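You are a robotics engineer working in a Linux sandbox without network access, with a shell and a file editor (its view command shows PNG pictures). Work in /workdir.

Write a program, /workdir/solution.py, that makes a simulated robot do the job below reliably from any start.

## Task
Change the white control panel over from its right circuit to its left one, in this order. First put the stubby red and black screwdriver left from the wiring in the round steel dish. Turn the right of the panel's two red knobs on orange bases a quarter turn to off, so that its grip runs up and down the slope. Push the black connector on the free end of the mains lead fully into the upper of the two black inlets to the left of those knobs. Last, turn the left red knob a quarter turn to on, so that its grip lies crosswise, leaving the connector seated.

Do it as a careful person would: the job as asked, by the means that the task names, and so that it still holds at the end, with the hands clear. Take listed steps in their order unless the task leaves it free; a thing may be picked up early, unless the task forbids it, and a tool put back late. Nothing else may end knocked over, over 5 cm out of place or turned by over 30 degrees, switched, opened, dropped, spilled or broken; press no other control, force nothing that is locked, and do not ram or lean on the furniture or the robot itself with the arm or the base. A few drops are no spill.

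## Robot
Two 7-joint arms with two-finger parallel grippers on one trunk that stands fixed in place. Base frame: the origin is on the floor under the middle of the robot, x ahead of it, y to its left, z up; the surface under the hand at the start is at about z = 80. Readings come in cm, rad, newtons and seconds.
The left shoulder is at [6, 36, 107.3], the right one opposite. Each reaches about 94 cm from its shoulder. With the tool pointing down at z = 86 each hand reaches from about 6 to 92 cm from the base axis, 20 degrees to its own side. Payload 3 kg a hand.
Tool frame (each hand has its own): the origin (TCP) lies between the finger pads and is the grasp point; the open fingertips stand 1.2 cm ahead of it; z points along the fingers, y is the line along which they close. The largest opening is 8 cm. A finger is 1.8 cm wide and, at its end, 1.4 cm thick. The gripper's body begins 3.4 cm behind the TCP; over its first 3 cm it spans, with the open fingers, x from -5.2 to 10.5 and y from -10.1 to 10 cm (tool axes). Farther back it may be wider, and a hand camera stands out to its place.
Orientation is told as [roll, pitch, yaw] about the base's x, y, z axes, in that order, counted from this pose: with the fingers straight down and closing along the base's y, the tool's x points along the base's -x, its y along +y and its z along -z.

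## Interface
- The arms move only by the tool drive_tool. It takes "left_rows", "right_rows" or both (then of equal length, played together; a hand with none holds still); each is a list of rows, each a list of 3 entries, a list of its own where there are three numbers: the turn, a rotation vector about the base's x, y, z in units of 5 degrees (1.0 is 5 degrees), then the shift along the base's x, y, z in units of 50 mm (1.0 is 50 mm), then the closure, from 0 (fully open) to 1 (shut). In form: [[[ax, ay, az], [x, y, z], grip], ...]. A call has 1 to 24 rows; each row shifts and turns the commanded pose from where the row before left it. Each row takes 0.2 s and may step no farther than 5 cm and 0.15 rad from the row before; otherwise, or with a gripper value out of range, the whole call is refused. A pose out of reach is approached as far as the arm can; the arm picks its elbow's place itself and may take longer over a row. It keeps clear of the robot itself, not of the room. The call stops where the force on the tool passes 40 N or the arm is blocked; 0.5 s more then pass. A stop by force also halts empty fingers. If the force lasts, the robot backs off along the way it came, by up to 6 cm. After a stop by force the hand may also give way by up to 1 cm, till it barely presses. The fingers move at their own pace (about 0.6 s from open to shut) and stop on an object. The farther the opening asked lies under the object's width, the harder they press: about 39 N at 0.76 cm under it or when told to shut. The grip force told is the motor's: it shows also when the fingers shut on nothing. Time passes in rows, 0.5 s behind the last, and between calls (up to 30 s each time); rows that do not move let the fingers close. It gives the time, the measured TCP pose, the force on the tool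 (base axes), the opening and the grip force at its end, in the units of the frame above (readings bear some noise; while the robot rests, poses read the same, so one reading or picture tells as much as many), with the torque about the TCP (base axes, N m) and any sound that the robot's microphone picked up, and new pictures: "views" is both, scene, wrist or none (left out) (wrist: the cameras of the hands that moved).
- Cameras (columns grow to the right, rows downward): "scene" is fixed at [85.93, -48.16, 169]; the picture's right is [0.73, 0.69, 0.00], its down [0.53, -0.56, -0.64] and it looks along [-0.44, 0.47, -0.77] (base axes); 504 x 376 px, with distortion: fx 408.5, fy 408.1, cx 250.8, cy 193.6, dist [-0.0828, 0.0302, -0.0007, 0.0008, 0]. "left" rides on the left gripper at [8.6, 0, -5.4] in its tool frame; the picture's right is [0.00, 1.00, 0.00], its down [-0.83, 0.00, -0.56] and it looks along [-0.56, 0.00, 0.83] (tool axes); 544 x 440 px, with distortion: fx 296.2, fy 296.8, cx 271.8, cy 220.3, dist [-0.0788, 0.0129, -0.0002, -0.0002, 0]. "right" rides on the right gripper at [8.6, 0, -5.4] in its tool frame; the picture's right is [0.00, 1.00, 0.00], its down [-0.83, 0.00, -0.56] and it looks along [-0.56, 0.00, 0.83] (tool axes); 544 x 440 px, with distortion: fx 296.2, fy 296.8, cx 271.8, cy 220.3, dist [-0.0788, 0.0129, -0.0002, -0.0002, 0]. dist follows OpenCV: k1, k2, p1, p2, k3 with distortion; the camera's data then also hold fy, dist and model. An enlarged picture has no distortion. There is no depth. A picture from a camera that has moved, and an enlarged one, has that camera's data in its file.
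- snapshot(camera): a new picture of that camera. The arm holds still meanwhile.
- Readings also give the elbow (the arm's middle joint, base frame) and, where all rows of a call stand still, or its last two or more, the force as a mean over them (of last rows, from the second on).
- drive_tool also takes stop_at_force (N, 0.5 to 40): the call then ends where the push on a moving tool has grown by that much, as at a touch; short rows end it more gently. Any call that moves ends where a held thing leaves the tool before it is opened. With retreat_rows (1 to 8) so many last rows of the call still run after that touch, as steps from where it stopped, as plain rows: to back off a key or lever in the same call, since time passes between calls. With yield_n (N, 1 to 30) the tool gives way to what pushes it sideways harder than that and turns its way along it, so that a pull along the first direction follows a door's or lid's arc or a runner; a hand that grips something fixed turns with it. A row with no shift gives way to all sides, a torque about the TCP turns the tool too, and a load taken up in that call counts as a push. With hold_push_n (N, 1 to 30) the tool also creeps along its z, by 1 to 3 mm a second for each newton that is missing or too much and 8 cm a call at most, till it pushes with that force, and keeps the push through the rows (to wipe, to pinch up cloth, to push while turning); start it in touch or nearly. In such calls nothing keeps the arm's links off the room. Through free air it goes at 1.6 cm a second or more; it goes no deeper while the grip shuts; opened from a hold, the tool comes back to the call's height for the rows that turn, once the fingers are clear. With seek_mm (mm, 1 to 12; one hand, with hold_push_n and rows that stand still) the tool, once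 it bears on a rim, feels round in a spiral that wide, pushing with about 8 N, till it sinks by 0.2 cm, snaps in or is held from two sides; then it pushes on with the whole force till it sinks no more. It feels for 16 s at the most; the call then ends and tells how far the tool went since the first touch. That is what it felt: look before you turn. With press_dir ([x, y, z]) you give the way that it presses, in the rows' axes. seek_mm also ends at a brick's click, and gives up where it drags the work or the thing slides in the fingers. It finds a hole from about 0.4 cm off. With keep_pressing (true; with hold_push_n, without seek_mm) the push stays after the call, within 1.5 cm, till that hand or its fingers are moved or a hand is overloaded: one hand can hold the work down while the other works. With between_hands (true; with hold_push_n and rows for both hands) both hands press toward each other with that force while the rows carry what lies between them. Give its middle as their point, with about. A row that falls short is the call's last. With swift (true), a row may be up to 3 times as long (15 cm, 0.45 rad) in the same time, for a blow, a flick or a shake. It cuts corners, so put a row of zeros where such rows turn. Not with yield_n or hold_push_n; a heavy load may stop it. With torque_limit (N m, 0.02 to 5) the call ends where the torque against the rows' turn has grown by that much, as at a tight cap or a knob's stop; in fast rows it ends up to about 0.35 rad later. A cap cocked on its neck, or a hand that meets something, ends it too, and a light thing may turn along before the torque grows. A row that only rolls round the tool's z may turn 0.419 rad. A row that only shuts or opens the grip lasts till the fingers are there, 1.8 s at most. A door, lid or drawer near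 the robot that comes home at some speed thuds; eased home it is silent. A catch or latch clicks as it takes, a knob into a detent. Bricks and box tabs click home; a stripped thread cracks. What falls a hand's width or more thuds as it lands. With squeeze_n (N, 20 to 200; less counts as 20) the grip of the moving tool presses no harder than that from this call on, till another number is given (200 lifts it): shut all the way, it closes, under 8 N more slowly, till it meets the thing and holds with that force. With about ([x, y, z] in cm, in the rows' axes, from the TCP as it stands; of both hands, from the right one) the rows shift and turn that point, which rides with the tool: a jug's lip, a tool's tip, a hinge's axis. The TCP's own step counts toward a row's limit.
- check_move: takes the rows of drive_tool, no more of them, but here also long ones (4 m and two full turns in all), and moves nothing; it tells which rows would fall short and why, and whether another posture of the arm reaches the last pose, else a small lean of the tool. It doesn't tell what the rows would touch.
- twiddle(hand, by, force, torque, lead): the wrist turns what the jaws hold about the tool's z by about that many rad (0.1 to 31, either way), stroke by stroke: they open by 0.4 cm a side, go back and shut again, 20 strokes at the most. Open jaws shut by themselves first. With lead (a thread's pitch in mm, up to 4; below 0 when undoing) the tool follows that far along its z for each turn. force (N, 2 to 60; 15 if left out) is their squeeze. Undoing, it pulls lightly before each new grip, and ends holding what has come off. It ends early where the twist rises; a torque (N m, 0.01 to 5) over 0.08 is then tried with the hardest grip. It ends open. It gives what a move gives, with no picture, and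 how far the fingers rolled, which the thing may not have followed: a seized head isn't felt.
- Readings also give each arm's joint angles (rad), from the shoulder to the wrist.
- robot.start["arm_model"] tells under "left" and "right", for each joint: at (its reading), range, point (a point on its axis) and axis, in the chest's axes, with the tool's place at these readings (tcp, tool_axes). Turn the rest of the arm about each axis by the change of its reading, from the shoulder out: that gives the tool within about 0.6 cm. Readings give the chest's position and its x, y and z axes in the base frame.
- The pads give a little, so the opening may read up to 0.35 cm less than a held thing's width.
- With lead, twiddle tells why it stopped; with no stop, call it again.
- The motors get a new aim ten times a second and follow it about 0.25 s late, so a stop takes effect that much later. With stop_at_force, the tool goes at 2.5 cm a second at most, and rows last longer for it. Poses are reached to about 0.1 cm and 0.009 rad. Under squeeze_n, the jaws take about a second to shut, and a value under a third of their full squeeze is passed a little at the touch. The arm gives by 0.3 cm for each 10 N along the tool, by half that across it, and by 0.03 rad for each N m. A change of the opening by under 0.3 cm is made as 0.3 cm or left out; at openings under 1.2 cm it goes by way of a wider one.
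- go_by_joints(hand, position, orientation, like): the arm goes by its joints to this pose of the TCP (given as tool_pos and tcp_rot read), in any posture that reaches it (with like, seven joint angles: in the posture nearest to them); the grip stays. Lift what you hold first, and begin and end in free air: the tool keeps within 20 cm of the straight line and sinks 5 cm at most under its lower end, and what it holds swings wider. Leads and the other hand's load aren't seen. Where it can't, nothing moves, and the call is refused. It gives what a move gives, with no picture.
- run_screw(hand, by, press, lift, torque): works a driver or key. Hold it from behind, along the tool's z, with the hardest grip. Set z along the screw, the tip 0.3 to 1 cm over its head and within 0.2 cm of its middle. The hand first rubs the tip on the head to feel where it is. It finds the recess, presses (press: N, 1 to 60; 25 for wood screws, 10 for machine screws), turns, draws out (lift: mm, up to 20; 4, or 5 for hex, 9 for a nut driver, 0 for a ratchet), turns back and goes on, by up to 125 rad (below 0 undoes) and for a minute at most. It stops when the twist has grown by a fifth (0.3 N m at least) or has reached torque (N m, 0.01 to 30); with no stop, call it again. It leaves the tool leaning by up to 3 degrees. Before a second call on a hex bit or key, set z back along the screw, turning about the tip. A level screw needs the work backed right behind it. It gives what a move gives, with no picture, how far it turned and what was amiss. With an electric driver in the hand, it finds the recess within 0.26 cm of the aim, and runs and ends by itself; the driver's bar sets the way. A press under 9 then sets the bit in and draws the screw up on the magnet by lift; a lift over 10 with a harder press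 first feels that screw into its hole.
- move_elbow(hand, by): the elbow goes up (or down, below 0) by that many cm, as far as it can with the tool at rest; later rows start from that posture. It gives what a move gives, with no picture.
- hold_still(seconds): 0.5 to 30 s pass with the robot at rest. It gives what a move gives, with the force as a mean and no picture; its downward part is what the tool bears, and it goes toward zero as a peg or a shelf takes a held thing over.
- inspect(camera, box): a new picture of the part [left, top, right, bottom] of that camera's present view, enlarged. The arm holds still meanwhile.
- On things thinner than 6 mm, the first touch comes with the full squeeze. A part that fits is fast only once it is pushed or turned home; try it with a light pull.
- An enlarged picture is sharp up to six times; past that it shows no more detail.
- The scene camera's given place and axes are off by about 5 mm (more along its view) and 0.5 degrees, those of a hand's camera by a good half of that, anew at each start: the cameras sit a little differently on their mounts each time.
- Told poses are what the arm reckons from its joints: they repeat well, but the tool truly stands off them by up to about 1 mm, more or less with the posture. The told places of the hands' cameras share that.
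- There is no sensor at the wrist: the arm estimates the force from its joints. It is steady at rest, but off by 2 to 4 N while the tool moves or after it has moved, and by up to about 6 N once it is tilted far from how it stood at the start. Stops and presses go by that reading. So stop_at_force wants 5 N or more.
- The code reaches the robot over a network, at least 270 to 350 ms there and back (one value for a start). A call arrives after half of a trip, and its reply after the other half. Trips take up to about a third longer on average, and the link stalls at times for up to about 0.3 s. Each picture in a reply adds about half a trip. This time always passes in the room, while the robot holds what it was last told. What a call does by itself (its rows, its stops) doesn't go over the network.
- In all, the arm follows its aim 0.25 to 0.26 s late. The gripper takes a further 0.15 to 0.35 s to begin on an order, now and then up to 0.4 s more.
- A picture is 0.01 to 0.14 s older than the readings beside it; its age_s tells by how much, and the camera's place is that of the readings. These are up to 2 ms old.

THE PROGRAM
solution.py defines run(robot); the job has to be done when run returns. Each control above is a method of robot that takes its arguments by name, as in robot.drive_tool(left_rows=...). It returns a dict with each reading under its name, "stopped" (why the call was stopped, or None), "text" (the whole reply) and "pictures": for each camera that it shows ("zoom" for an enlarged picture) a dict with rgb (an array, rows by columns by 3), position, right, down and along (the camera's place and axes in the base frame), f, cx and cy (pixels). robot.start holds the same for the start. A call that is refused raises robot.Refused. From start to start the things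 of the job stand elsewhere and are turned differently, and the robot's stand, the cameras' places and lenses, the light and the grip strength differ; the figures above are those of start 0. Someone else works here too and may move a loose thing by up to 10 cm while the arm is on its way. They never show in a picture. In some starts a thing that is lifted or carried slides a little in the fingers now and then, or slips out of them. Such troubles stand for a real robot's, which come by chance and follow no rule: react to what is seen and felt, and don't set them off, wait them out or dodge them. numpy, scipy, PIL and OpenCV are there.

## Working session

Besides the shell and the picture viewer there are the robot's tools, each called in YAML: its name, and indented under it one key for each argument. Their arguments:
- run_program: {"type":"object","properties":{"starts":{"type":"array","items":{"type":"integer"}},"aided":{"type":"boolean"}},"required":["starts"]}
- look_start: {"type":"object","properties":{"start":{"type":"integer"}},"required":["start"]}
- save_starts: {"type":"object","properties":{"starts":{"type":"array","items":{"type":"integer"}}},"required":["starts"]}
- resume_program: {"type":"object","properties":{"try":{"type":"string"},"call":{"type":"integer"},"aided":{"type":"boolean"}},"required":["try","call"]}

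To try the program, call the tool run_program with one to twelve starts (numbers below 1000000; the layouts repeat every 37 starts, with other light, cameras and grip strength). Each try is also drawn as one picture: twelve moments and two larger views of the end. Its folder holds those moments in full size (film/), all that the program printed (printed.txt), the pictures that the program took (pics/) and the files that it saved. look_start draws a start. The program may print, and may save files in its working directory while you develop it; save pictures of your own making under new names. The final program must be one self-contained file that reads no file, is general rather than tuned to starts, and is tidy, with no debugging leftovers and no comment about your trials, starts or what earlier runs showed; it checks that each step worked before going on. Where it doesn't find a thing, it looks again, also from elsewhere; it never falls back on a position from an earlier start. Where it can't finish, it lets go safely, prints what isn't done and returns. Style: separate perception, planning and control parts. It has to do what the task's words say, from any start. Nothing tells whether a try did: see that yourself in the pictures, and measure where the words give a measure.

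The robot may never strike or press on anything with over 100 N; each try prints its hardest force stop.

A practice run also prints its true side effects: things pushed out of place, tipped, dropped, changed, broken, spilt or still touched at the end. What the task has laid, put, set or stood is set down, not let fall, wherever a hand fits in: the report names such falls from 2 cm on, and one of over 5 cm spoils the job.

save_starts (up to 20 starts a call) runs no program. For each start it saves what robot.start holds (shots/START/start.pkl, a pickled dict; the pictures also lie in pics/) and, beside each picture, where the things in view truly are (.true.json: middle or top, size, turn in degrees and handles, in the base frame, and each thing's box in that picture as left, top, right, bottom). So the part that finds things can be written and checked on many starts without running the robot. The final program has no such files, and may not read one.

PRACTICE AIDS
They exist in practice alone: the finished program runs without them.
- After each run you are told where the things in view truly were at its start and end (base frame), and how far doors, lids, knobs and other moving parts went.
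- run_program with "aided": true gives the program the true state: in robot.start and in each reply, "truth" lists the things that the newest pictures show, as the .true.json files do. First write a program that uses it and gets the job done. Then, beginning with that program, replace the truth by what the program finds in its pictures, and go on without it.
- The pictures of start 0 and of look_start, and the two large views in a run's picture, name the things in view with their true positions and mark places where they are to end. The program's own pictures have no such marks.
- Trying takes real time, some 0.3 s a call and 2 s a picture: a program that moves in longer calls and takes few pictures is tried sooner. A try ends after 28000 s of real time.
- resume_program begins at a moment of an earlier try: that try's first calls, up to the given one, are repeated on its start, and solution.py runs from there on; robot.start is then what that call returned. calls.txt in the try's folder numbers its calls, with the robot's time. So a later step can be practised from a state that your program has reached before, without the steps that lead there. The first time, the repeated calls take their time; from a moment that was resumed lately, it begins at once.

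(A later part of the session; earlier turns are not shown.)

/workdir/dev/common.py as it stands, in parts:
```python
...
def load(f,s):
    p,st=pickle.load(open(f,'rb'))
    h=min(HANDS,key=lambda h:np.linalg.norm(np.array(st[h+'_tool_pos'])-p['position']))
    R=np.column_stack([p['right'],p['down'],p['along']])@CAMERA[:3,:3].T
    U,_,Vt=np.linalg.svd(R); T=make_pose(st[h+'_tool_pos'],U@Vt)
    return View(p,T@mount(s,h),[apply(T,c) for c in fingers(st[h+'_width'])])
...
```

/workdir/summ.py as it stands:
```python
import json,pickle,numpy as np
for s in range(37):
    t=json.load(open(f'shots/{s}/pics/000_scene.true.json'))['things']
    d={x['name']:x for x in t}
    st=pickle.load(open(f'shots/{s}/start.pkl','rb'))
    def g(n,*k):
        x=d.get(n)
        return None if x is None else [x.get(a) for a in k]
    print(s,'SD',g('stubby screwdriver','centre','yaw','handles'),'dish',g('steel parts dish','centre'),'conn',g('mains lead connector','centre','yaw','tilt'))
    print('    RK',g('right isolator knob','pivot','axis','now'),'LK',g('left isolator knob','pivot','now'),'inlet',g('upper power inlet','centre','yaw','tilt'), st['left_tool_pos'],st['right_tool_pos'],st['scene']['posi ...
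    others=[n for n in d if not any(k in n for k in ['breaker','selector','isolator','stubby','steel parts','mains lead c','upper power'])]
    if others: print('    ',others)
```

```bash
cd /workdir && cat solution.py | sed -n '95,200p'; cat dev/e8.py dev/e7.py dev/e6.py dev/t2.py; ls runs; python summ.py | head -45
```

```text
def side_grip(c,C,at,th,side):
    t=np.radians(th); z=np.sin(t)*C[:,0]-side*np.cos(t)*C[:,1]; x=-np.cos(t)*C[:,0]-side*np.sin(t)*C[:,1]
    return c+C@np.array(at),np.column_stack([x,np.cross(z,x),z])
def tnow(b,name):
    t=b.last.get('truth'); t=t['things'] if isinstance(t,dict) else t
    for x in t or []:
        if x['name']==name: return {k:v for k,v in x.items() if k in('centre','yaw','tilt','now')}
def brief(b,h):
    t=b.last['text'].split('\n')
    print(' | '.join(l for l in t if not any(k in l for k in ('chest','elbow','joint')) and not l.startswith('left' if h=='right' else 'right')))
def run(robot):
    b=Bot(robot); arms={h:Arm(robot.start,h) for h in ('left','right')}
    n=unit([np.sin(np.radians(44)),0,-np.cos(np.radians(44))]); Y=np.array([0,1.,0]); u=np.cross(n,Y)
    k=np.array([77.4,-4.9,99.6])-1.05*n-9.37*Y-1.77*u
    R=frame(n,-Y)
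    def mv(p,Rr=R,**kw):
        b.drive('right',b.rows('right',p,Rr,step=kw.pop('step',1.0),grip=kw.pop('grip',None)),**kw)
    def rep(tag):
        d=b.pose('right')[0]-k
        print(tag,'x %.2f y %.2f z %.2f'%(d@n,d@Y,d@u),'F',np.round([np.array(b.last['right_ft_force'])@v for v in (n,Y,u)],1),'w',b.last['right_width'],'stop' if b.last['stopped'] else '')
    gojoint(b,arms['right'],'right',k-n*22+[0,0,5],R)
    mv(k-n*6,step=3,grip=1-2.3/8)
    for x in (-4.25,-4.0,-3.75,-3.5,-3.25):
        mv(k+n*x,step=.3,stop_at_force=8); rep('in')
        b.drive('right',[[[0,0,0],[0,0,0],1]]*2); rep('shut')
        b.drive('right',[[[0,0,0],[0,0,0],1-2.3/8]]*2)
    for w,dy,dz in ((2.3,0,0),(2.3,.15,0),(2.3,-.15,0),(2.3,0,.3),(2.3,0,-.3),(2.0,.15,0),(2.0,-.15,0),(2.0,.3,0),(2.0,0,.4),(2.7,0,0)):
        o=dy*Y+dz*u
        mv(k-n*5+o); b.drive('right',[[[0,0,0],[0,0,0],0.5]]);b.drive('right',[[[0,0,0],[0,0,0],1-w/8]]*2)
        mv(k-n*2.7+o,step=.2,stop_at_force=7); rep('try %.1f %.2f %.2f'%(w,dy,dz))
    mv(k-n*10)
def run(robot):
    b=Bot(robot); b.grip={'left':0.4,'right':1.0}
    n=unit([np.sin(np.radians(44)),0,-np.cos(np.radians(44))]); Y=np.array([0,1.,0]); u=np.cross(n,Y)
    p0,R=b.pose('right')
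    def mv(p,Rr,**k):
        b.drive('right',b.rows('right',p,Rr,step=k.pop('step',1.0)),**k)
    def rep(tag):
        d=b.pose('right')[0]-p0
        print(tag,'depth %.2f s %.2f t %.2f'%(d@n,d@Y,d@u),'F',np.round([np.array(b.last['right_ft_force'])@v for v in (n,Y,u)],1),'t',b.last['clock'])
    for ds,dt in [(0.1,0),(-0.1,0),(0,0.1),(0,-0.1),(0.2,0),(-0.2,0),(0,0.2),(0,-0.2),(0.25,0.25),(-0.25,-0.25)]:
        o=ds*Y+dt*u
        mv(p0+o+0.8*n,R); mv(p0+o+0.8*n,R)
        mv(p0+o+2.3*n,R,step=0.15,stop_at_force=14); rep('plain %.2f %.2f'%(ds,dt))
        if (b.pose('right')[0]-p0)@n<1.8:
            b.drive('right',[[[0,0,0],[0,0,0],1]]*3,hold_push_n=18,seek_mm=5,press_dir=list(n)); rep('   seek')
        p=b.pose('right')[0]
        mv(p-2.2*n,R,step=0.5); mv(p0,R)
        print('   ',tnow(b,'mains lead connector'))
    b.zoom('left',[192,160,352,280],'a8z')
def both(b,goals):
    rl=b.rows('left',*goals['left']); rr=b.rows('right',*goals['right']); n=max(len(rl),len(rr))
    f=lambda r:[[list(np.array(r[0][0])*len(r)/n),list(np.array(r[0][1])*len(r)/n),r[0][2]]]*n
    b.last=b.r.drive_tool(left_rows=f(rl),right_rows=f(rr))
def run(robot):
    b=Bot(robot); T=b.truth(); arms={h:Arm(robot.start,h) for h in ('left','right')}
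    pickle.dump(T,open('truth.pkl','wb'))
    inl=np.array(T['upper power inlet']['centre'])
    n=unit([np.sin(np.radians(44)),0,-np.cos(np.radians(44))]); Y=np.array([0,1.,0]); u=np.cross(n,Y)
    ym=np.clip(inl[1]-2,-12,12)
    both(b,{h:cam_pose([inl[0]-44,ym+s*20,80],[0.0,0,-1],Y,44) for h,s in (('left',1),('right',-1))})
    for h in arms:
        b.snap(h,'survey_'+h); b.zoom(h,[72,270,472,410],'fing_'+h)
    b.snap('scene','survey_scene')
    b.move('left',[42,45,120],R0)
    for k,(tg,al,rt,d) in enumerate([(inl-5*Y+4*u,n,Y,30),(inl-7*Y+3*u,unit(n+.45*Y),u*0.3+Y,24),(inl+2*u,unit(n-.5*u),Y,22)]):
        p,R=cam_pose(tg,al,rt,d); b.move('right',p,R); b.snap('right','panel%d'%k)
        b.zoom('right',[122,60,422,300],'panel%dz'%k)
    sd=np.array(T['stubby screwdriver']['centre'])
    p,R=cam_pose(sd,[0.2,0,-1],Y,26); b.move('right',p+[0,0,12],R); b.move('right',p,R); b.snap('right','sd')
    di=np.array(T['steel parts dish']['centre'])
    p,R=cam_pose(di+[4,0,0],[0.2,0,-1],Y,30); b.move('right',p,R); b.snap('right','dish')
def run(robot):
    b=Bot(robot); b.grip={'left':0.4,'right':1.0}; arms={h:None for h in ('left','right')}
    n=unit([np.sin(np.radians(44)),0,-np.cos(np.radians(44))]); Y=np.array([0,1.,0]); u=np.cross(n,Y)
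    p0,R=b.pose('right')
    b.drive('right',[[[0,0,0],list(n*0.5/5),1]]*5)
    for k in range(16):
        b.drive('right',[[[0,0,0],list(n*0.12/5),1]]+[[[0,0,0],[0,0,0],1]]*3)
        F=np.array(b.last['right_mean force'])
        print('cmd',round(2.5+.12*(k+1),2),'depth',round((b.pose('right')[0]-p0)@n,2),'F',round(F@n,1),F,[l for l in b.last['text'].split('\n') if 'sound' in l or 'click' in l])
        if F@n<-32 or b.last['stopped']: break
    b.zoom('left',[192,160,352,280],'a8z'); print(tnow(b,'mains lead connector'))
    b.drive('right',[[[0,0,0],list(-n*0.35/5),1]]*2); brief(b,'right')
    b.setgrip('right',0.55); brief(b,'right')
    p,R=b.pose('right')
    b.move('right',p-5*R[:,2],R,step=1.5)
    b.move('right',p-9*R[:,2]+[-2,0,7],R,step=2)
    b.zoom('left',[192,160,352,280],'a9z'); print(tnow(b,'mains lead connector'))
    b.move('left',[55,30,122],R0,step=3)
    kn=np.array([73.5,-22.6,101.1])
    Rk=frame(n,-u)
    print(Rk[:,0])
    b.move('right',kn-n*12,Rk,step=3,grip=0.75)
    b.snap('right','k0')
    b.move('right',kn-n*2.5,Rk,step=3)
    b.zoom('right',[152,180,392,400],'k1')
    b.move('right',kn+n*1.0,Rk,step=0.3,stop_at_force=8); brief(b,'right'); print('depth',(b.pose('right')[0]-kn)@n)
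    b.zoom('right',[152,220,392,440],'k2')
    b.move('right',b.pose('right')[0]-n*0.25,Rk)
    b.setgrip('right',1)
    for k in range(10):
        b.drive('right',[[list(-n*1.0),[0,0,0],1]]*2+[[[0,0,0],[0,0,0],1]]*2)
        print(-10*(k+1),np.round(np.degrees(rotvec_of(b.pose('right')[1]@Rk.T)@n),1),'T',round(np.array(b.last['right_ft_torque'])@n,2),b.last['right_mean force'],b.last['right_width'],[l for l in b.last['text'].split('\n') if 'sound' in l or 'click' in l])
    b.setgrip('right',0.75)
    b.move('right',kn-n*10,step=2)
    b.snap('right','k3'); print(tnow(b,'right isolator knob'))
import sys; sys.path.insert(0,'dev')
from lib import *
import json,time
st=pickle.load(open('shots/0/start.pkl','rb'))
arms={h:Arm(st,h) for h in ('left','right')}
n=unit([.69,0,-.72]); u=unit([.72,0,.69]); Y=np.array([0,1.,0])
seen=set(); rng=np.random.default_rng(0)
def best(arm,p,R):
    out=[]
    for k in range(10):
        q0=np.clip(arm.q0+rng.normal(0,.5,7)*(k>0),arm.lo+.1,arm.hi-.1); q0[6]=[0,1.8,-3.3,-1.5][k%4]
        q,e=arm.ik(p,R,q0,iters=100,center=0.5)
        if e<4e-3:
            m=min((q-arm.lo).min(),(arm.hi-q).min(),q[3]-0.47); out.append((m,q))
    return max(out,key=lambda x:x[0]) if out else None
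for s in range(37):
    d={x['name']:x for x in json.load(open(f'shots/{s}/pics/000_scene.true.json'))['things']}
    inl=np.array(d['upper power inlet']['centre'])
    if tuple(inl) in seen: continue
    seen.add(tuple(inl)); print(f'{s:2d} {inl[:2]} ')
    for h in arms:
        for side in (1,-1):
            th=65
            z=np.sin(np.radians(th))*n-side*np.cos(np.radians(th))*Y; x=-np.cos(np.radians(th))*n-side*np.sin(np.radians(th))*Y
            r=best(arms[h],inl-3.2*n,np.column_stack([x,np.cross(z,x),z]))
            if r: print('    ',h,'lean','L' if side>0 else 'R',round(r[0],2),np.round(r[1],2),np.round(arms[h].fk(r[1])[2][3]))
002_start1
004_start0
005_start0
006_start0
007_start0
008_start0
009_start0
010_start0
010_start13
010_start16
010_start22
010_start4
010_start8
011_start0
012_start0
0 SD [[24.4, -9.1, 81.6], 99.0, [[24.8, -11.7, 81.6]]] dish [[28.9, -32.8, 82.1]] conn [[47.8, 24.4, 81.0], 0.0, 90]
    RK [[74.2, -22.6, 100.4], [0.69, 0.0, -0.72], 90.0] LK [[74.2, -14.3, 100.4], 0.0] inlet [[77.4, -4.9, 99.6], -90.0, 44] [59.18, 18.43, 127.06] [44.7, -34.16, 122.32] [ 85.93 -48.16 169.  ]
1 SD [[24.5, -7.7, 81.6], 27.0, [[22.2, -8.9, 81.6]]] dish [[40.3, -28.1, 82.1]] conn [[47.8, 29.4, 81.0], 0.0, 90]
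    RK [[74.2, -17.6, 100.4], [0.69, 0.0, -0.72], 90.0] LK [[74.2, -9.3, 100.4], 0.0] inlet [[77.4, 0.1, 99.6], -90.0, 44] [45.67, 16.11, 125.79] [45.39, -25.26, 130.31] [ 80.73 -54.19 165.43]
2 SD [[40.8, 5.5, 81.6], -71.0, [[39.9, 7.9, 81.6]]] dish [[34.4, -21.5, 82.1]] conn [[52.8, 34.4, 81.0], 0.0, 90]
    RK [[79.2, -12.6, 100.4], [0.69, 0.0, -0.72], 90.0] LK [[79.2, -4.3, 100.4], 0.0] inlet [[82.4, 5.1, 99.6], -90.0, 44] [55.08, 30.37, 129.21] [52.04, -20.65, 122.43] [ 86.57  54.5  164.42]
     ['steel armature plate', 'earth leakage switch', 'supply changeover knob']
3 SD [[48.6, 11.4, 81.6], 50.0, [[46.9, 9.4, 81.6]]] dish [[43.7, -22.4, 82.1]] conn [[57.8, 39.4, 81.0], 0.0, 90]
    RK [[84.2, -7.6, 100.4], [0.69, 0.0, -0.72], 90.0] LK [[84.2, 0.7, 100.4], 0.0] inlet [[87.4, 10.1, 99.6], -90.0, 44] [47.18, 23.15, 129.08] [56.71, -16.76, 127.69] [ 85.63 -49.29 168.09]
     ['earth leakage switch']
4 SD [[39.6, 10.9, 81.6], -82.0, [[39.2, 13.5, 81.6]]] dish [[49.0, -19.1, 82.1]] conn [[57.8, 39.4, 81.0], 0.0, 90]
    RK [[84.2, -7.6, 100.4], [0.69, 0.0, -0.72], 90.0] LK [[84.2, 0.7, 100.4], 0.0] inlet [[87.4, 10.1, 99.6], -90.0, 44] [49.63, 22.8, 131.66] [58.84, -24.25, 125.26] [ 96.37  32.56 177.52]
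     ['supply changeover knob']
5 SD [[44.9, 5.1, 81.6], -43.0, [[43.0, 6.9, 81.6]]] dish [[29.4, 1.1, 82.1]] conn [[52.8, 34.4, 81.0], 0.0, 90]
    RK [[79.2, -12.6, 100.4], [0.69, 0.0, -0.72], 90.0] LK [[79.2, -4.3, 100.4], 0.0] inlet [[82.4, 5.1, 99.6], -90.0, 44] [44.33, 26.88, 132.46] [52.14, -20.28, 124.57] [ 91.02  65.29 160.51]
     ['steel armature plate', 'earth leakage switch', 'orange earth leakage test button', 'supply changeover knob']
6 SD [[45.3, -2.0, 81.6], -127.0, [[46.9, 0.1, 81.6]]] dish [[42.9, -16.5, 82.1]] conn [[52.8, 29.4, 81.0], 0.0, 90]
    RK [[79.2, -17.6, 100.4], [0.69, 0.0, -0.72], 90.0] LK [[79.2, -9.3, 100.4], 0.0] inlet [[82.4, 0.1, 99.6], -90.0, 44] [60.87, 26.99, 127.11] [46.0, -24.01, 127.21] [ 88.55  37.71 176.17]
     ['spray bottle trigger']
7 SD [[30.9, 38.9, 81.6], -83.0, [[30.6, 41.5, 81.6]]] dish [[33.0, 3.6, 82.1]] conn [[52.8, 54.4, 81.0], 0.0, 90]
    RK [[79.2, 7.4, 100.4], [0.69, 0.0, -0.72], 90.0] LK [[79.2, 15.7, 100.4], 0.0] inlet [[82.4, 25.1, 99.6], -90.0, 44] [42.82, 49.37, 126.06] [48.5, 1.74, 128.26] [ 85.85 -13.61 176.86]
8 SD [[32.7, -5.5, 81.6], -133.0, [[34.5, -3.6, 81.6]]] dish [[30.5, -23.2, 82.1]] conn [[47.8, 29.4, 81.0], 0.0, 90]
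    RK [[74.2, -17.6, 100.4], [0.69, 0.0, -0.72], 90.0] LK [[74.2, -9.3, 100.4], 0.0] inlet [[77.4, 0.1, 99.6], -90.0, 44] [61.62, 19.36, 125.66] [45.2, -27.89, 127.36] [ 84.35 -60.7  152.93]
9 SD [[41.3, -1.4, 81.6], -110.0, [[42.2, 1.0, 81.6]]] dish [[34.0, -24.6, 82.1]] conn [[52.8, 34.4, 81.0], 0.0, 90]
    RK [[79.2, -12.6, 100.4], [0.69, 0.0, -0.72], 90.0] LK [[79.2, -4.3, 100.4], 0.0] inlet [[82.4, 5.1, 99.6], -90.0, 44] [54.12, 23.68, 124.44] [51.7, -21.94, 128.83] [ 90.94 -35.96 171.84]
10 SD [[44.0, 0.9, 81.6], -173.0, [[46.6, 1.2, 81.6]]] dish [[31.9, -22.6, 82.1]] conn [[52.8, 34.4, 81.0], 0.0, 90]
    RK [[79.2, -12.6, 100.4], [0.69, 0.0, -0.72], 90.0] LK [[79.2, -4.3, 100.4], 0.0] inlet [[82.4, 5.1, 99.6], -90.0, 44] [63.25, 23.82, 125.23] [62.23, -19.55, 126.68] [ 12.94 -68.89 149.21]
     ['earth leakage switch']
11 SD [[46.8, 5.9, 81.6], 59.0, [[45.5, 3.7, 81.6]]] dish [[32.6, -18.5, 82.1]] conn [[52.8, 24.4, 81.0], 0.0, 90]
    RK [[79.2, -22.6, 100.4], [0.69, 0.0, -0.72], 90.0] LK [[79.2, -14.3, 100.4], 0.0] inlet [[82.4, -4.9, 99.6], -90.0, 44] [52.48, 22.4, 123.31] [54.69, -28.66, 127.52] [ 89.07  52.66 164.94]
     ['earth leakage switch', 'steel armature plate', 'orange earth leakage test button']
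12 SD [[32.3, -2.0, 81.6], 89.0, [[32.3, -4.6, 81.6]]] dish [[35.2, -26.6, 82.1]] conn [[52.8, 34.4, 81.0], 0.0, 90]
    RK [[79.2, -12.6, 100.4], [0.69, 0.0, -0.72], 90.0] LK [[79.2, -4.3, 100.4], 0.0] inlet [[82.4, 5.1, 99.6], -90.0, 44] [54.36, 23.45, 129.43] [46.03, -15.31, 132.95] [ 89.9  -52.68 163.51]
13 SD [[32.5, 6.2, 81.6], -54.0, [[31.0, 8.3, 81.6]]] dish [[41.9, -15.8, 82.1]] conn [[52.8, 34.4, 81.0], 0.0, 90]
    RK [[79.2, -12.6, 100.4], [0.69, 0.0, -0.72], 90.0] LK [[79.2, -4.3, 100.4], 0.0] inlet [[82.4, 5.1, 99.6], -90.0, 44] [51.9, 22.04, 122.76] [51.6, -19.03, 122.23] [ 47.76  84.49 150.77]
     ['steel armature plate', 'earth leakage switch']
14 SD [[24.6, 13.1, 81.6], 41.0, [[22.7, 11.4, 81.6]]] dish [[29.4, -11.0, 82.1]] conn [[47.8, 29.4, 81.0], 0.0, 90]
    RK [[74.2, -17.6, 100.4], [0.69, 0.0, -0.72], 90.0] LK [[74.2, -9.3, 100.4], 0.0] inlet [[77.4, 0.1, 99.6], -90.0, 44] [49.57, 26.47, 124.14] [50.32, -26.03, 127.72] [ 93.39 -53.4  152.31]
     ['earth leakage switch', 'orange earth leakage test button']
15 SD [[38.2, 16.5, 81.6], -118.0, [[39.4, 18.8, 81.6]]] dish [[32.9, -7.1, 82.1]] conn [[52.8, 34.4, 81.0], 0.0, 90]
    RK [[79.2, -12.6, 100.4], [0.69, 0.0, -0.72], 90.0] LK [[79.2, -4.3, 100.4], 0.0] inlet [[82.4, 5.1, 99.6], -90.0, 44] [46.8, 30.61, 123.74] [59.85, -20.09, 124.84] [ 44.91 -59.36 165.53]
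     ['earth leakage switch', 'orange earth leakage test button', 'steel armature plate']
16 SD [[51.4, -12.5, 81.6], -94.0, [[51.6, -9.9, 81.6]]] dish [[47.2, -32.9, 82.1]] conn [[62.8, 14.4, 81.0], 0.0, 90]
    RK [[89.2, -32.6, 100.4], [0.69, 0.0, -0.72], 90.0] LK [[89.2, -24.3, 100.4], 0.0] inlet [[92.4, -14.9, 99.6], -90.0, 44] [58.72, 11.54, 122.35] [48.35, -30.18, 129.77] [ 70.9  -83.59 155.75]
     ['mains lead']
```

View /workdir/start0/pics/000_scene.png

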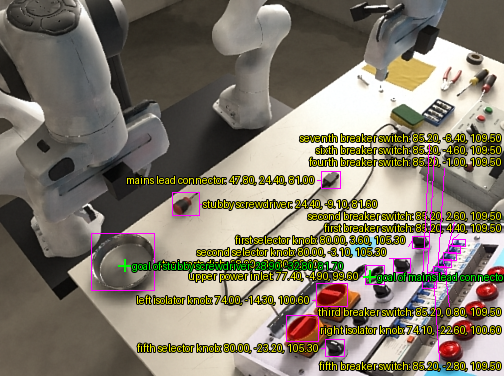

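```bash
cd /workdir && python - <<'E'
import pickle,json
s=pickle.load(open('shots/0/start.pkl','rb'))
print(s.keys())
print(json.dumps(s['arm_model']['left']))
print(json.dumps(s['arm_model']['right']))
print({k:(v if k!='rgb' else v.shape) for k,v in s['pictures']['left'].items()})
print(s['text'])
E
ls shots/0/pics; cat shots/0/pics/*scene.true.json | head -c 5000
```

```text
dict_keys(['stopped', 'text', 'clock', 'left_tool_pos', 'left_tcp_rot', 'left_ft_force', 'left_ft_torque', 'left_width', 'left_grasp_force', 'left_joint angles', 'left_elbow', 'right_tool_pos', 'right_tcp_rot', 'right_ft_force', 'right_ft_torque', 'right_width', 'right_grasp_force', 'right_joint angles', 'right_elbow', 'chest position', 'chest axes', 'pictures', 'arm_model'])
{"at": [0.23649, 0.02391, 0.0843, 1.52577, -0.00227, 1.59191, 0.32027], "range": [[-2.86234, 2.86234], [-1.72788, 1.72788], [-2.86234, 2.86234], [0.10472, 3.03687], [-2.86234, 2.86234], [-0.57596, 3.12414], [-3.64774, 2.07694]], "point": [[6.0, 36.0, 0.0], [6.0, 36.0, 0.0], [6.73, 35.82, 31.59], [14.56, 33.22, 31.39], [50.83, 21.19, 40.46], [50.83, 21.19, 40.46], [59.19, 18.42, 29.76]], "axis": [[0.0, 0.0, -1.0], [0.2343, 0.9722, 0.0], [-0.0232, 0.0056, -0.9997], [0.3153, 0.949, -0.002], [-0.9488, 0.3152, -0.0212], [0.3152, 0.949, 0.0003], [-0.0002, -0.0003, 1.0]], "slides": [false, false, false, false, false, false, false], "tcp": [59.19, 18.42, 19.76], "tool_axes": [[-1.0, 0.0004, -0.0002], [0.0004, 1.0, 0.0003], [0.0002, 0.0003, -1.0]]}
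{"at": [0.02967, -0.53739, 0.01344, 2.20837, 0.00663, 1.47131, 0.04049], "range": [[-2.86234, 2.86234], [-1.72788, 1.72788], [-2.86234, 2.86234], [0.10472, 3.03687], [-2.86234, 2.86234], [-0.57596, 3.12414], [-3.64774, 2.07694]], "point": [[6.0, -36.0, 0.0], [6.0, -36.0, 0.0], [-10.17, -36.48, 27.15], [-3.09, -36.16, 31.37], [35.91, -34.52, 35.73], [35.91, -34.52, 35.73], [44.7, -34.17, 25.02]], "axis": [[0.0, 0.0, 1.0], [-0.0296, 0.9996, 0.0], [-0.5116, -0.0151, 0.8591], [-0.0412, 0.9991, -0.0069], [0.9942, 0.0403, -0.1002], [-0.0405, 0.9992, -0.0004], [-0.0009, -0.0004, -1.0]], "slides": [false, false, false, false, false, false, false], "tcp": [44.69, -34.17, 15.02], "tool_axes": [[-1.0, 0.0, 0.0009], [0.0, 1.0, -0.0004], [-0.0009, -0.0004, -1.0]]}
{'position': array([ 50.59,  18.54, 132.44]), 'right': array([1.3e-03, 1.0e+00, 3.0e-04]), 'down': array([ 0.8264, -0.0013,  0.563 ]), 'along': array([ 5.630e-01, -5.000e-04, -8.264e-01]), 'f': 296.2, 'cx': 271.8, 'cy': 220.3, 'fy': 296.8, 'dist': array([-0.0788,  0.0129, -0.0002, -0.0002,  0.    ]), 'model': 'radial', 'age_s': 0.118, 'rgb': (440, 544, 3)}
clock: 0.0
left_tool_pos: [59.18, 18.43, 127.06]
left_tcp_rot: [0.0, 0.0, 0.0]
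left_ft_force: [0.0, 0.0, 0.0]
left_ft_torque: [0.0, 0.0, 0.0]
left_width: 8.01
left_grasp_force: 0.0
left_joint angles: [0.236, 0.024, 0.084, 1.525, -0.002, 1.592, 0.321]
left_elbow: [14.59, 33.21, 138.69]
right_tool_pos: [44.7, -34.16, 122.32]
right_tcp_rot: [0.0, 0.002, 0.0]
right_ft_force: [0.0, 0.0, 0.0]
right_ft_torque: [0.0, 0.0, 0.0]
right_width: 8.01
right_grasp_force: 0.0
right_joint angles: [0.03, -0.538, 0.014, 2.208, 0.007, 1.471, 0.04]
right_elbow: [-3.11, -36.2, 138.69]
chest position: [0.0, -0.01, 107.31]
chest axes: [[1.0, 0.0, 0.0], [0.0, 1.0, 0.0], [0.0, 0.0, 1.0]]
000_left.json
000_left.png
000_left.true.json
000_right.json
000_right.png
000_right.true.json
000_scene.json
000_scene.png
000_scene.true.json
{"time_s": 0.0, "things": [{"name": "stubby screwdriver", "centre": [24.4, -9.1, 81.6], "size": [9.5, 3.6, 3.3], "yaw": 99.0, "tilt": 0, "foot_top_z": [80.0, 83.3], "handles": [[24.8, -11.7, 81.6]], "box": [172, 192, 199, 215]}, {"name": "steel parts dish", "centre": [28.9, -32.8, 82.1], "size": [15.0, 14.6, 4.2], "yaw": 91.0, "tilt": 0, "foot_top_z": [80.0, 84.2], "box": [91, 233, 154, 290]}, {"name": "right isolator knob", "centre": [74.1, -22.6, 100.6], "handles": [[73.5, -22.6, 101.1]], "moves": "turns", "axis": [0.69, 0.0, -0.72], "pivot": [74.2, -22.6, 100.4], "now": 90.0, "shut_open": [0.0, 90.0], "box": [286, 315, 318, 341]}, {"name": "mains lead connector", "centre": [47.8, 24.4, 81.0], "size": [2.8, 2.0, 6.5], "yaw": 0.0, "tilt": 90, "foot_top_z": [80.0, 82.0], "box": [321, 171, 340, 188]}, {"name": "upper power inlet", "centre": [77.4, -4.9, 99.6], "size": [5.0, 2.4, 2.1], "yaw": -90.0, "tilt": 44, "foot_top_z": [98.0, 101.2], "box": [365, 265, 384, 284]}, {"name": "left isolator knob", "centre": [74.0, -14.3, 100.6], "handles": [[73.5, -14.3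, 101.1]], "moves": "turns", "axis": [0.69, 0.0, -0.72], "pivot": [74.2, -14.3, 100.4], "now": 0.0, "shut_open": [0.0, 90.0], "box": [316, 283, 347, 306]}, {"name": "first selector knob", "centre": [80.0, 3.6, 105.3], "handles": [[79.5, 3.6, 105.7]], "moves": "turns", "axis": [0.69, 0.0, -0.72], "pivot": [80.3, 3.6, 104.9], "now": 0.0, "shut_open": [0.0, 45.0], "box": [412, 236, 429, 248]}, {"name": "first breaker switch", "centre": [85.2, 4.4, 109.5], "handles": [[85.0, 4.4, 109.5]], "moves": "turns", "axis": [0.0, 1.0, 0.0], "pivot": [86.3, 4.4, 109.3], "now": -0.0, "shut_open": [0.0, 76.0], "box": [452, 239, 465, 246]}, {"name": "second breaker switch", "centre": [85.2, 2.6, 109.5], "handles": [[85.0, 2.6, 109.5]], "moves": "turns", "axis": [0.0, 1.0, 0.0], "pivot": [86.3, 2.6, 109.3], "now": -0.0, "shut_open": [0.0, 76.0], "box": [448, 245, 460, 253]}, {"name": "third breaker switch", "centre": [85.2, 0.8, 109.5], "handles": [[85.0, 0.8, 109.5]], "moves": "turns", "axis": [0.0, 1.0, 0.0], "pivot": [86.3, 0.8, 109.3], "now": -0.0, "shut_open": [0.0, 76.0], "box": [443, 252, 456, 260]}, {"name": "fourth breaker switch", "centre": [85.2, -1.0, 109.5], "handles": [[85.0, -1.0, 109.5]], "moves": "turns", "axis": [0.0, 1.0, 0.0], "pivot": [86.3, -1.0, 109.3], "now": -0.0, "shut_open": [0.0, 76.0], "box": [438, 259, 451, 267]}, {"name": "second selector knob", "centre": [80.0, -3.1, 105.3], "handles": [[79.5, -3.1, 105.7]], "moves": "turns", "axis": [0.69, 0.0, -0.72], "pivot": [80.3, -3.1, 104.9], "now": 0.0, "shut_open": [0.0, 45.0], "box": [393, 258, 410, 272]}, {"name": "fifth breaker switch", "centre": [85.2, -2.8, 109.5], "handles": [[85.0, -2.8, 109.5]], "moves": "turns", "axis": [0.0, 1.0, 0.0], "pivot": [86.3, -2.8, 109.3], "now": -0.0, "shut_open": [0.0, 76.0], "box":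 [433, 266, 446, 274]}, {"name": "sixth breaker switch", "centre": [85.2, -4.6, 109.5], "handles": [[85.0, -4.6, 109.5]], "moves": "turns", "axis": [0.0, 1.0, 0.0], "pivot": [86.3, -4.6, 109.3], "now": -0.0, "shut_open": [0.0, 76.0], "box": [427, 272, 441, 281]}, {"name": "seventh breaker switch", "centre": [85.2, -6.4, 109.5], "handles": [[85.0, -6.4, 109.5]], "moves": "turns", "axis": [0.0, 1.0, 0.0], "pivot": [86.3, -6.4, 109.3], "now": -0.0, "shut_open": [0.0, 76.0], "box": [422, 280, 436, 288]}, {"name": "fifth selector knob", "centre": [80.0, -23.2, 105.3], "handles": [[79.5, -23.2, 105.7]], "moves": "turns", "axis": [0.69, 0.0, -0.72], "pivot": [80.3, -23.2, 104.9], "now": 0.0, "shut_open": [0.0, 45.0], "box": [325, 339, 344, 356]}]}
```

```bash
cd /workdir && ls runs/007_start0 runs/007_start0/film runs/010_start0 runs/009_start0; cat dev/e4.py dev/e5.py; cat runs/007_start0/printed.txt | head -60; cat dev/mont.py
```

```text
runs/007_start0:
a4z.pkl
a4z.png
a5.pkl
a5.png
a6.pkl
a6.png
a6z.pkl
a6z.png
b0.pkl
b0.png
b1.pkl
b1.png
b2z.pkl
b2z.png
b3.pkl
b3.png
calls.txt
film
film.png
pics
printed.txt
s0.pkl
s0.png
solution.py

runs/007_start0/film:
00_0s.png
01_5s.png
02_5s.png
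03_11s.png
04_17s.png
05_22s.png
06_22s.png
07_27s.png
08_33s.png
09_41s.png
10_41s.png
11_42s.png

runs/009_start0:
a8z.pkl
a8z.png
a9z.pkl
a9z.png
calls.txt
film
film.png
k0.pkl
k0.png
k1.pkl
k1.png
k2.pkl
k2.png
k3.pkl
k3.png
pics
printed.txt
solution.py

runs/010_start0:
calls.txt
dish.pkl
dish.png
film
film.png
fing_left.pkl
fing_left.png
fing_right.pkl
fing_right.png
panel0.pkl
panel0.png
panel0z.pkl
panel0z.png
panel1.pkl
panel1.png
panel1z.pkl
panel1z.png
panel2.pkl
panel2.png
panel2z.pkl
panel2z.png
pics
printed.txt
sd.pkl
sd.png
solution.py
survey_left.pkl
survey_left.png
survey_right.pkl
survey_right.png
survey_scene.pkl
survey_scene.png
truth.pkl
def run(robot):
    b=Bot(robot); T=b.truth(); arms={h:Arm(robot.start,h) for h in ('left','right')}
    con=np.array(T['mains lead connector']['centre']); inl=np.array(T['upper power inlet']['centre'])
    n=unit([np.sin(np.radians(44)),0,-np.cos(np.radians(44))]); Y=np.array([0,1.,0]); u=np.cross(n,Y)
    C=np.column_stack([[0,1,0],[-1,0,0],[0,0,1.]])
    GA=([1.2,0,0.58],-25,1)
    p,R=grip_pose(con,C,*GA)
    b.move('left',p-R[:,2]*8,R,grip=0.45)
    b.move('left',p,R,step=2)
    b.setgrip('left',1)
    b.move('left',p+[0,0,6],R,step=2)
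    c2=np.array([52,6,102.]); C2=rot([0,0,1],-35)@rot([1,0,0],-20)@C
    p,R=grip_pose(c2,C2,*GA)
    b.move('left',p,R,step=2.5)
    b.zoom('left',[172,250,372,410],'a4z')
    pb,Rb=side_grip(c2,C2,[-0.8,0,0],65,-1)
    gojoint(b,arms['right'],'right',pb-Rb[:,2]*10+[0,0,3],Rb)
    b.move('right',pb-Rb[:,2]*7,Rb,grip=0.4)
    b.snap('right','b0'); print(tnow(b,'mains lead connector'))
    b.move('right',pb,Rb,step=1.5,stop_at_force=10)
    b.snap('right','b1'); b.zoom('scene',[170,90,370,250],'s0')
    b.setgrip('right',1); print(b.last['text'])
    b.setgrip('left',0.4)
    b.move('left',p-R[:,2]*6,R,step=2)
    b.snap('left','a5'); b.zoom('right',[172,250,372,410],'b2z')
    b.move('left',p-R[:,2]*12+[-5,15,8],R,step=3)
    Ci=np.column_stack([n,Y,u])
    face=inl-1.05*n
    pi,Ri=side_grip(face-(3.25+1.5)*n,Ci,[-0.8,0,0],65,-1)
    b.move('right',pi-8*n,Ri,step=3)
    b.move('right',pi,Ri,step=2,stop_at_force=10)
    b.snap('right','b3')
    pv,Rv=cam_pose(face-2*n,unit(-Y+0.5*n-0.3*u),u,24)
    gojoint(b,arms['left'],'left',pv,Rv)
    b.snap('left','a6');b.zoom('left',[192,160,352,280],'a6z')
    print(b.last['text'])
def brief(b,h):
    t=b.last['text'].split('\n')
    print(' | '.join(l for l in t if not any(k in l for k in ('chest','elbow','joint')) and not l.startswith('left' if h=='right' else 'right')))
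def run(robot):
    b=Bot(robot); b.grip={'left':0.4,'right':1.0}
    n=unit([np.sin(np.radians(44)),0,-np.cos(np.radians(44))]); Y=np.array([0,1.,0]); u=np.cross(n,Y)
    p0,R=b.pose('right')
    b.move('right',p0+4*n,R,step=0.3,stop_at_force=8); brief(b,'right'); print('depth',(b.pose('right')[0]-p0)@n)
    b.zoom('left',[192,160,352,280],'a7z'); print(tnow(b,'mains lead connector'))
    b.drive('right',[[[0,0,0],[0,0,0],1]]*5,hold_push_n=28,seek_mm=4,press_dir=list(n)); brief(b,'right'); print('depth',(b.pose('right')[0]-p0)@n)
    b.zoom('left',[192,160,352,280],'a8z'); print(tnow(b,'mains lead connector'))
    b.setgrip('right',0.55); brief(b,'right')
    p,R=b.pose('right')
    b.move('right',p-5*R[:,2],R,step=1.5)
    b.snap('right','b4')
    b.move('right',p-9*R[:,2]+[-2,0,7],R,step=2)
    b.snap('right','b5')
    b.move('right',[55,-30,122],R0,step=3)
    b.snap('left','a9');b.zoom('left',[192,160,352,280],'a9z'); print(tnow(b,'mains lead connector'))
    b.zoom('scene',[200,130,460,340],'s1')
left at [47.75 28.93 88.85] err [-0.05 -0.05  0.02] 0.006 F [0.7, -0.4, 1.0] J [0.361, 0.002, -0.283, 2.618, 0.791, 0.644, -2.168]
left at [47.8  25.64 81.61] err [0.   0.04 0.03] 0.002 F [0.2, -0.6, 1.2] J [0.387, 0.237, -0.182, 2.552, 1.105, 0.527, -2.377]
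grip 2.73 39.3
left at [47.79 25.6  87.57] err [-0.01  0.   -0.01] 0.003 F [0.3, 0.3, -0.6] J [0.396, 0.047, -0.222, 2.609, 0.871, 0.585, -2.155]
left at [ 52.82   7.09 102.15] err [0.06 0.   0.02] 0.004 F [0.7, 0.1, -0.4] J [0.426, 0.194, -0.106, 2.014, 0.796, 1.318, -2.224]
ik [ 0.52 -0.14 -0.1   2.44  1.7   0.93 -0.54] 0.0
right joints [50.13, -4.0, 108.36] [0.41, -0.134, 0.003, 2.442, 1.712, 0.948, -0.536] None 15.3
right at [ 50.58  -1.23 104.51] err [ 0.01 -0.03  0.07] 0.008 F [1.3, -3.3, 2.8] J [0.435, -0.017, 0.035, 2.398, 1.805, 0.918, -0.642]
{'centre': [52.0, 6.0, 102.1], 'yaw': -35.0, 'tilt': 70}
right at [ 51.6    5.3  102.21] err [ 0.03 -0.08 -0.06] 0.004 F [1.7, -5.0, 2.0] J [0.595, 0.138, -0.009, 2.258, 1.918, 0.853, -0.681]
grip 1.95 39.1
clock: 23.7
left_tool_pos: [52.81, 7.1, 102.12]
left_tcp_rot: [0.0, -0.784, -2.181]
left_ft_force: [1.2, 1.5, -3.4]
left_mean force: [1.19, 1.86, -2.24]
left_ft_torque: [-0.06, -0.01, -0.05]
left_width: 2.73
left_grasp_force: 39.2
left_joint angles: [0.426, 0.194, -0.106, 2.014, 0.794, 1.318, -2.225]
left_elbow: [19.21, 31.02, 136.71]
right_tool_pos: [51.61, 5.32, 102.36]
right_tcp_rot: [1.255, 0.146, -0.197]
right_ft_force: [1.3, -3.6, 4.9]
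right_mean force: [1.45, -4.46, 3.91]
right_ft_torque: [0.06, 0.09, 0.28]
right_width: 1.95
right_grasp_force: 39.1
right_joint angles: [0.595, 0.136, -0.007, 2.258, 1.925, 0.852, -0.682]
right_elbow: [16.41, -29.1, 137.49]
right joints allow a turn about the tool's z of: [2.618, -2.967]
chest position: [0.0, -0.01, 107.31]
chest axes: [[1.0, 0.0, 0.0], [0.0, 1.0, 0.0], [0.0, 0.0, 1.0]]
grip 4.81 0.0
left at [ 55.18  10.55 106.34] err [-0.01 -0.01 -0.04] 0.003 F [1.2, -0.7, 0.5] J [0.372, 0.183, -0.138, 1.916, 0.747, 1.443, -2.204]
left at [ 52.64  29.04 118.63] err [0.01 0.   0.01] 0.005 F [2.1, -1.0, 0.6] J [0.173, 0.0, -0.291, 1.822, 0.588, 1.854, -2.288]
right at [ 67.22  -4.81 110.22] err [-0.04  0.09  0.12] 0.004 F [0.2, -0.9, 0.8] J [0.719, 0.182, -0.164, 2.061, 0.909, 0.061, 1.075]
right at [ 72.85  -4.96 104.24] err [ 0.03 -0.06 -0.11] 0.002 F [-0.4, -1.7, 1.5] J [0.616, 0.408, -0.099, 1.843, 1.192, 0.084, 0.778]
ik [ 0.45  0.24 -0.03  1.86  0.6   0.45 -2.  ] 0.0
left joints [71.1, 5.98, 111.61] [0.468, 0.237, -0.047, 1.862, 0.599, 0.457, -2.009] None 40.8
clock: 40.8
left_tool_pos: [71.1, 5.98, 111.61]
left_tcp_rot: [0.65, -0.256, -2.056]
left_ft_force: [0.0, 1.1, -0.3]
left_ft_torque: [-0.08, 0.08, 0.21]
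left_width: 4.81
left_grasp_force: 0.0
left_joint angles: [0.468, 0.237, -0.047, 1.862, 0.599, 0.457, -2.009]
left_elbow: [20.01, 29.4, 136.11]
right_tool_pos: [72.85, -4.97, 104.25]
right_tcp_rot: [0.817, 0.31, -1.256]
right_ft_force: [-1.0, -1.7, 0.0]
right_ft_torque: [0.25, -0.1, 0.04]
right_width: 1.95
right_grasp_force: 39.3
right_joint angles: [0.616, 0.408, -0.098, 1.843, 1.194, 0.084, 0.778]
right_elbow: [22.88, -25.09, 133.0]
chest position: [0.0, -0.01, 107.31]
chest axes: [[1.0, -0.0001, -0.0001], [0.0001, 1.0, 0.0], [0.0001, 0.0, 1.0]]
import sys,cv2,numpy as np
out=sys.argv[1]; cols=int(sys.argv[2]); ims=[cv2.imread(f) for f in sys.argv[3:]]
H=max(i.shape[0] for i in ims); W=max(i.shape[1] for i in ims)
rows=(len(ims)+cols-1)//cols
M=np.zeros((rows*H,cols*W,3),np.uint8)
for k,i in enumerate(ims):
    M[k//cols*H:k//cols*H+i.shape[0],k%cols*W:k%cols*W+i.shape[1]]=i
cv2.imwrite(out,M)
```

```bash
cd /workdir && python - <<'E'
import json
seen={}
for s in range(37):
    d={x['name']:x for x in json.load(open(f'shots/{s}/pics/000_scene.true.json'))['things']}
    g=lambda n:d[n]['centre'][:2] if n in d else None
    print(s,g('upper power inlet'),'sd',g('stubby screwdriver'),d.get('stubby screwdriver',{}).get('yaw'),'dish',g('steel parts dish'),'con',g('mains lead connector'))
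E
```

```text
0 [77.4, -4.9] sd [24.4, -9.1] 99.0 dish [28.9, -32.8] con [47.8, 24.4]
1 [77.4, 0.1] sd [24.5, -7.7] 27.0 dish [40.3, -28.1] con [47.8, 29.4]
2 [82.4, 5.1] sd [40.8, 5.5] -71.0 dish [34.4, -21.5] con [52.8, 34.4]
3 [87.4, 10.1] sd [48.6, 11.4] 50.0 dish [43.7, -22.4] con [57.8, 39.4]
4 [87.4, 10.1] sd [39.6, 10.9] -82.0 dish [49.0, -19.1] con [57.8, 39.4]
5 [82.4, 5.1] sd [44.9, 5.1] -43.0 dish [29.4, 1.1] con [52.8, 34.4]
6 [82.4, 0.1] sd [45.3, -2.0] -127.0 dish [42.9, -16.5] con [52.8, 29.4]
7 [82.4, 25.1] sd [30.9, 38.9] -83.0 dish [33.0, 3.6] con [52.8, 54.4]
8 [77.4, 0.1] sd [32.7, -5.5] -133.0 dish [30.5, -23.2] con [47.8, 29.4]
9 [82.4, 5.1] sd [41.3, -1.4] -110.0 dish [34.0, -24.6] con [52.8, 34.4]
10 [82.4, 5.1] sd [44.0, 0.9] -173.0 dish [31.9, -22.6] con [52.8, 34.4]
11 [82.4, -4.9] sd [46.8, 5.9] 59.0 dish [32.6, -18.5] con [52.8, 24.4]
12 [82.4, 5.1] sd [32.3, -2.0] 89.0 dish [35.2, -26.6] con [52.8, 34.4]
13 [82.4, 5.1] sd [32.5, 6.2] -54.0 dish [41.9, -15.8] con [52.8, 34.4]
14 [77.4, 0.1] sd [24.6, 13.1] 41.0 dish [29.4, -11.0] con [47.8, 29.4]
15 [82.4, 5.1] sd [38.2, 16.5] -118.0 dish [32.9, -7.1] con [52.8, 34.4]
16 [92.4, -14.9] sd [51.4, -12.5] -94.0 dish [47.2, -32.9] con [62.8, 14.4]
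17 [87.4, 0.1] sd [40.0, 6.7] 148.0 dish [44.5, -13.7] con [57.8, 29.4]
18 [87.4, 10.1] sd [34.2, -0.7] 176.0 dish [39.2, -20.1] con [57.8, 39.4]
19 [77.4, 0.1] sd [41.5, -4.9] -76.0 dish [27.4, -22.4] con [47.8, 29.4]
20 [77.4, 0.1] sd [31.3, 12.0] -148.0 dish [34.7, -13.8] con [47.8, 29.4]
21 [77.4, 0.1] sd [24.2, 8.8] 174.0 dish [32.4, -13.1] con [47.8, 29.4]
22 [77.4, 0.1] sd [40.8, 14.7] 122.0 dish [34.9, -13.5] con [47.8, 29.4]
23 [77.4, 10.1] sd [35.8, -7.8] -74.0 dish [29.8, -22.1] con [47.8, 39.4]
24 [77.4, -4.9] sd [23.9, -0.9] 47.0 dish [27.6, -25.3] con [47.8, 24.4]
25 [82.4, 5.1] sd [45.6, 4.2] 46.0 dish [36.7, -19.8] con [52.8, 34.4]
26 [77.4, 5.1] sd [33.4, 12.0] 12.0 dish [35.4, -9.8] con [47.8, 34.4]
27 [77.4, -4.9] sd [24.0, -11.9] 56.0 dish [38.2, -37.0] con [47.8, 24.4]
28 [77.4, 0.1] sd [31.2, 11.3] -88.0 dish [37.8, -11.6] con [47.8, 29.4]
29 [87.4, 10.1] sd [47.1, 16.4] -4.0 dish [50.5, -19.8] con [57.8, 39.4]
30 [82.4, -4.9] sd [40.3, -8.2] 139.0 dish [34.5, -37.7] con [52.8, 24.4]
31 [82.4, 5.1] sd [32.5, 4.9] -87.0 dish [34.4, -27.5] con [52.8, 34.4]
32 [77.4, -4.9] sd [24.5, -5.0] -39.0 dish [34.8, -28.6] con [47.8, 24.4]
33 [82.4, 5.1] sd [42.3, -2.5] -81.0 dish [31.3, -21.0] con [52.8, 34.4]
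34 [77.4, 5.1] sd [29.3, 9.1] -3.0 dish [37.0, -11.4] con [47.8, 34.4]
35 [82.4, -4.9] sd [43.7, -10.0] 89.0 dish [46.9, -36.5] con [52.8, 24.4]
36 [77.4, -4.9] sd [39.0, 3.0] -2.0 dish [37.1, -31.6] con [47.8, 24.4]
```

```bash
cd /workdir && python dev/mont.py viz/m.png 3 runs/007_start0/{a4z,b0,b1,b2z,b3,a6}.png runs/010_start0/{survey_left,survey_right,panel0}.png
```

```text
(no output)
```

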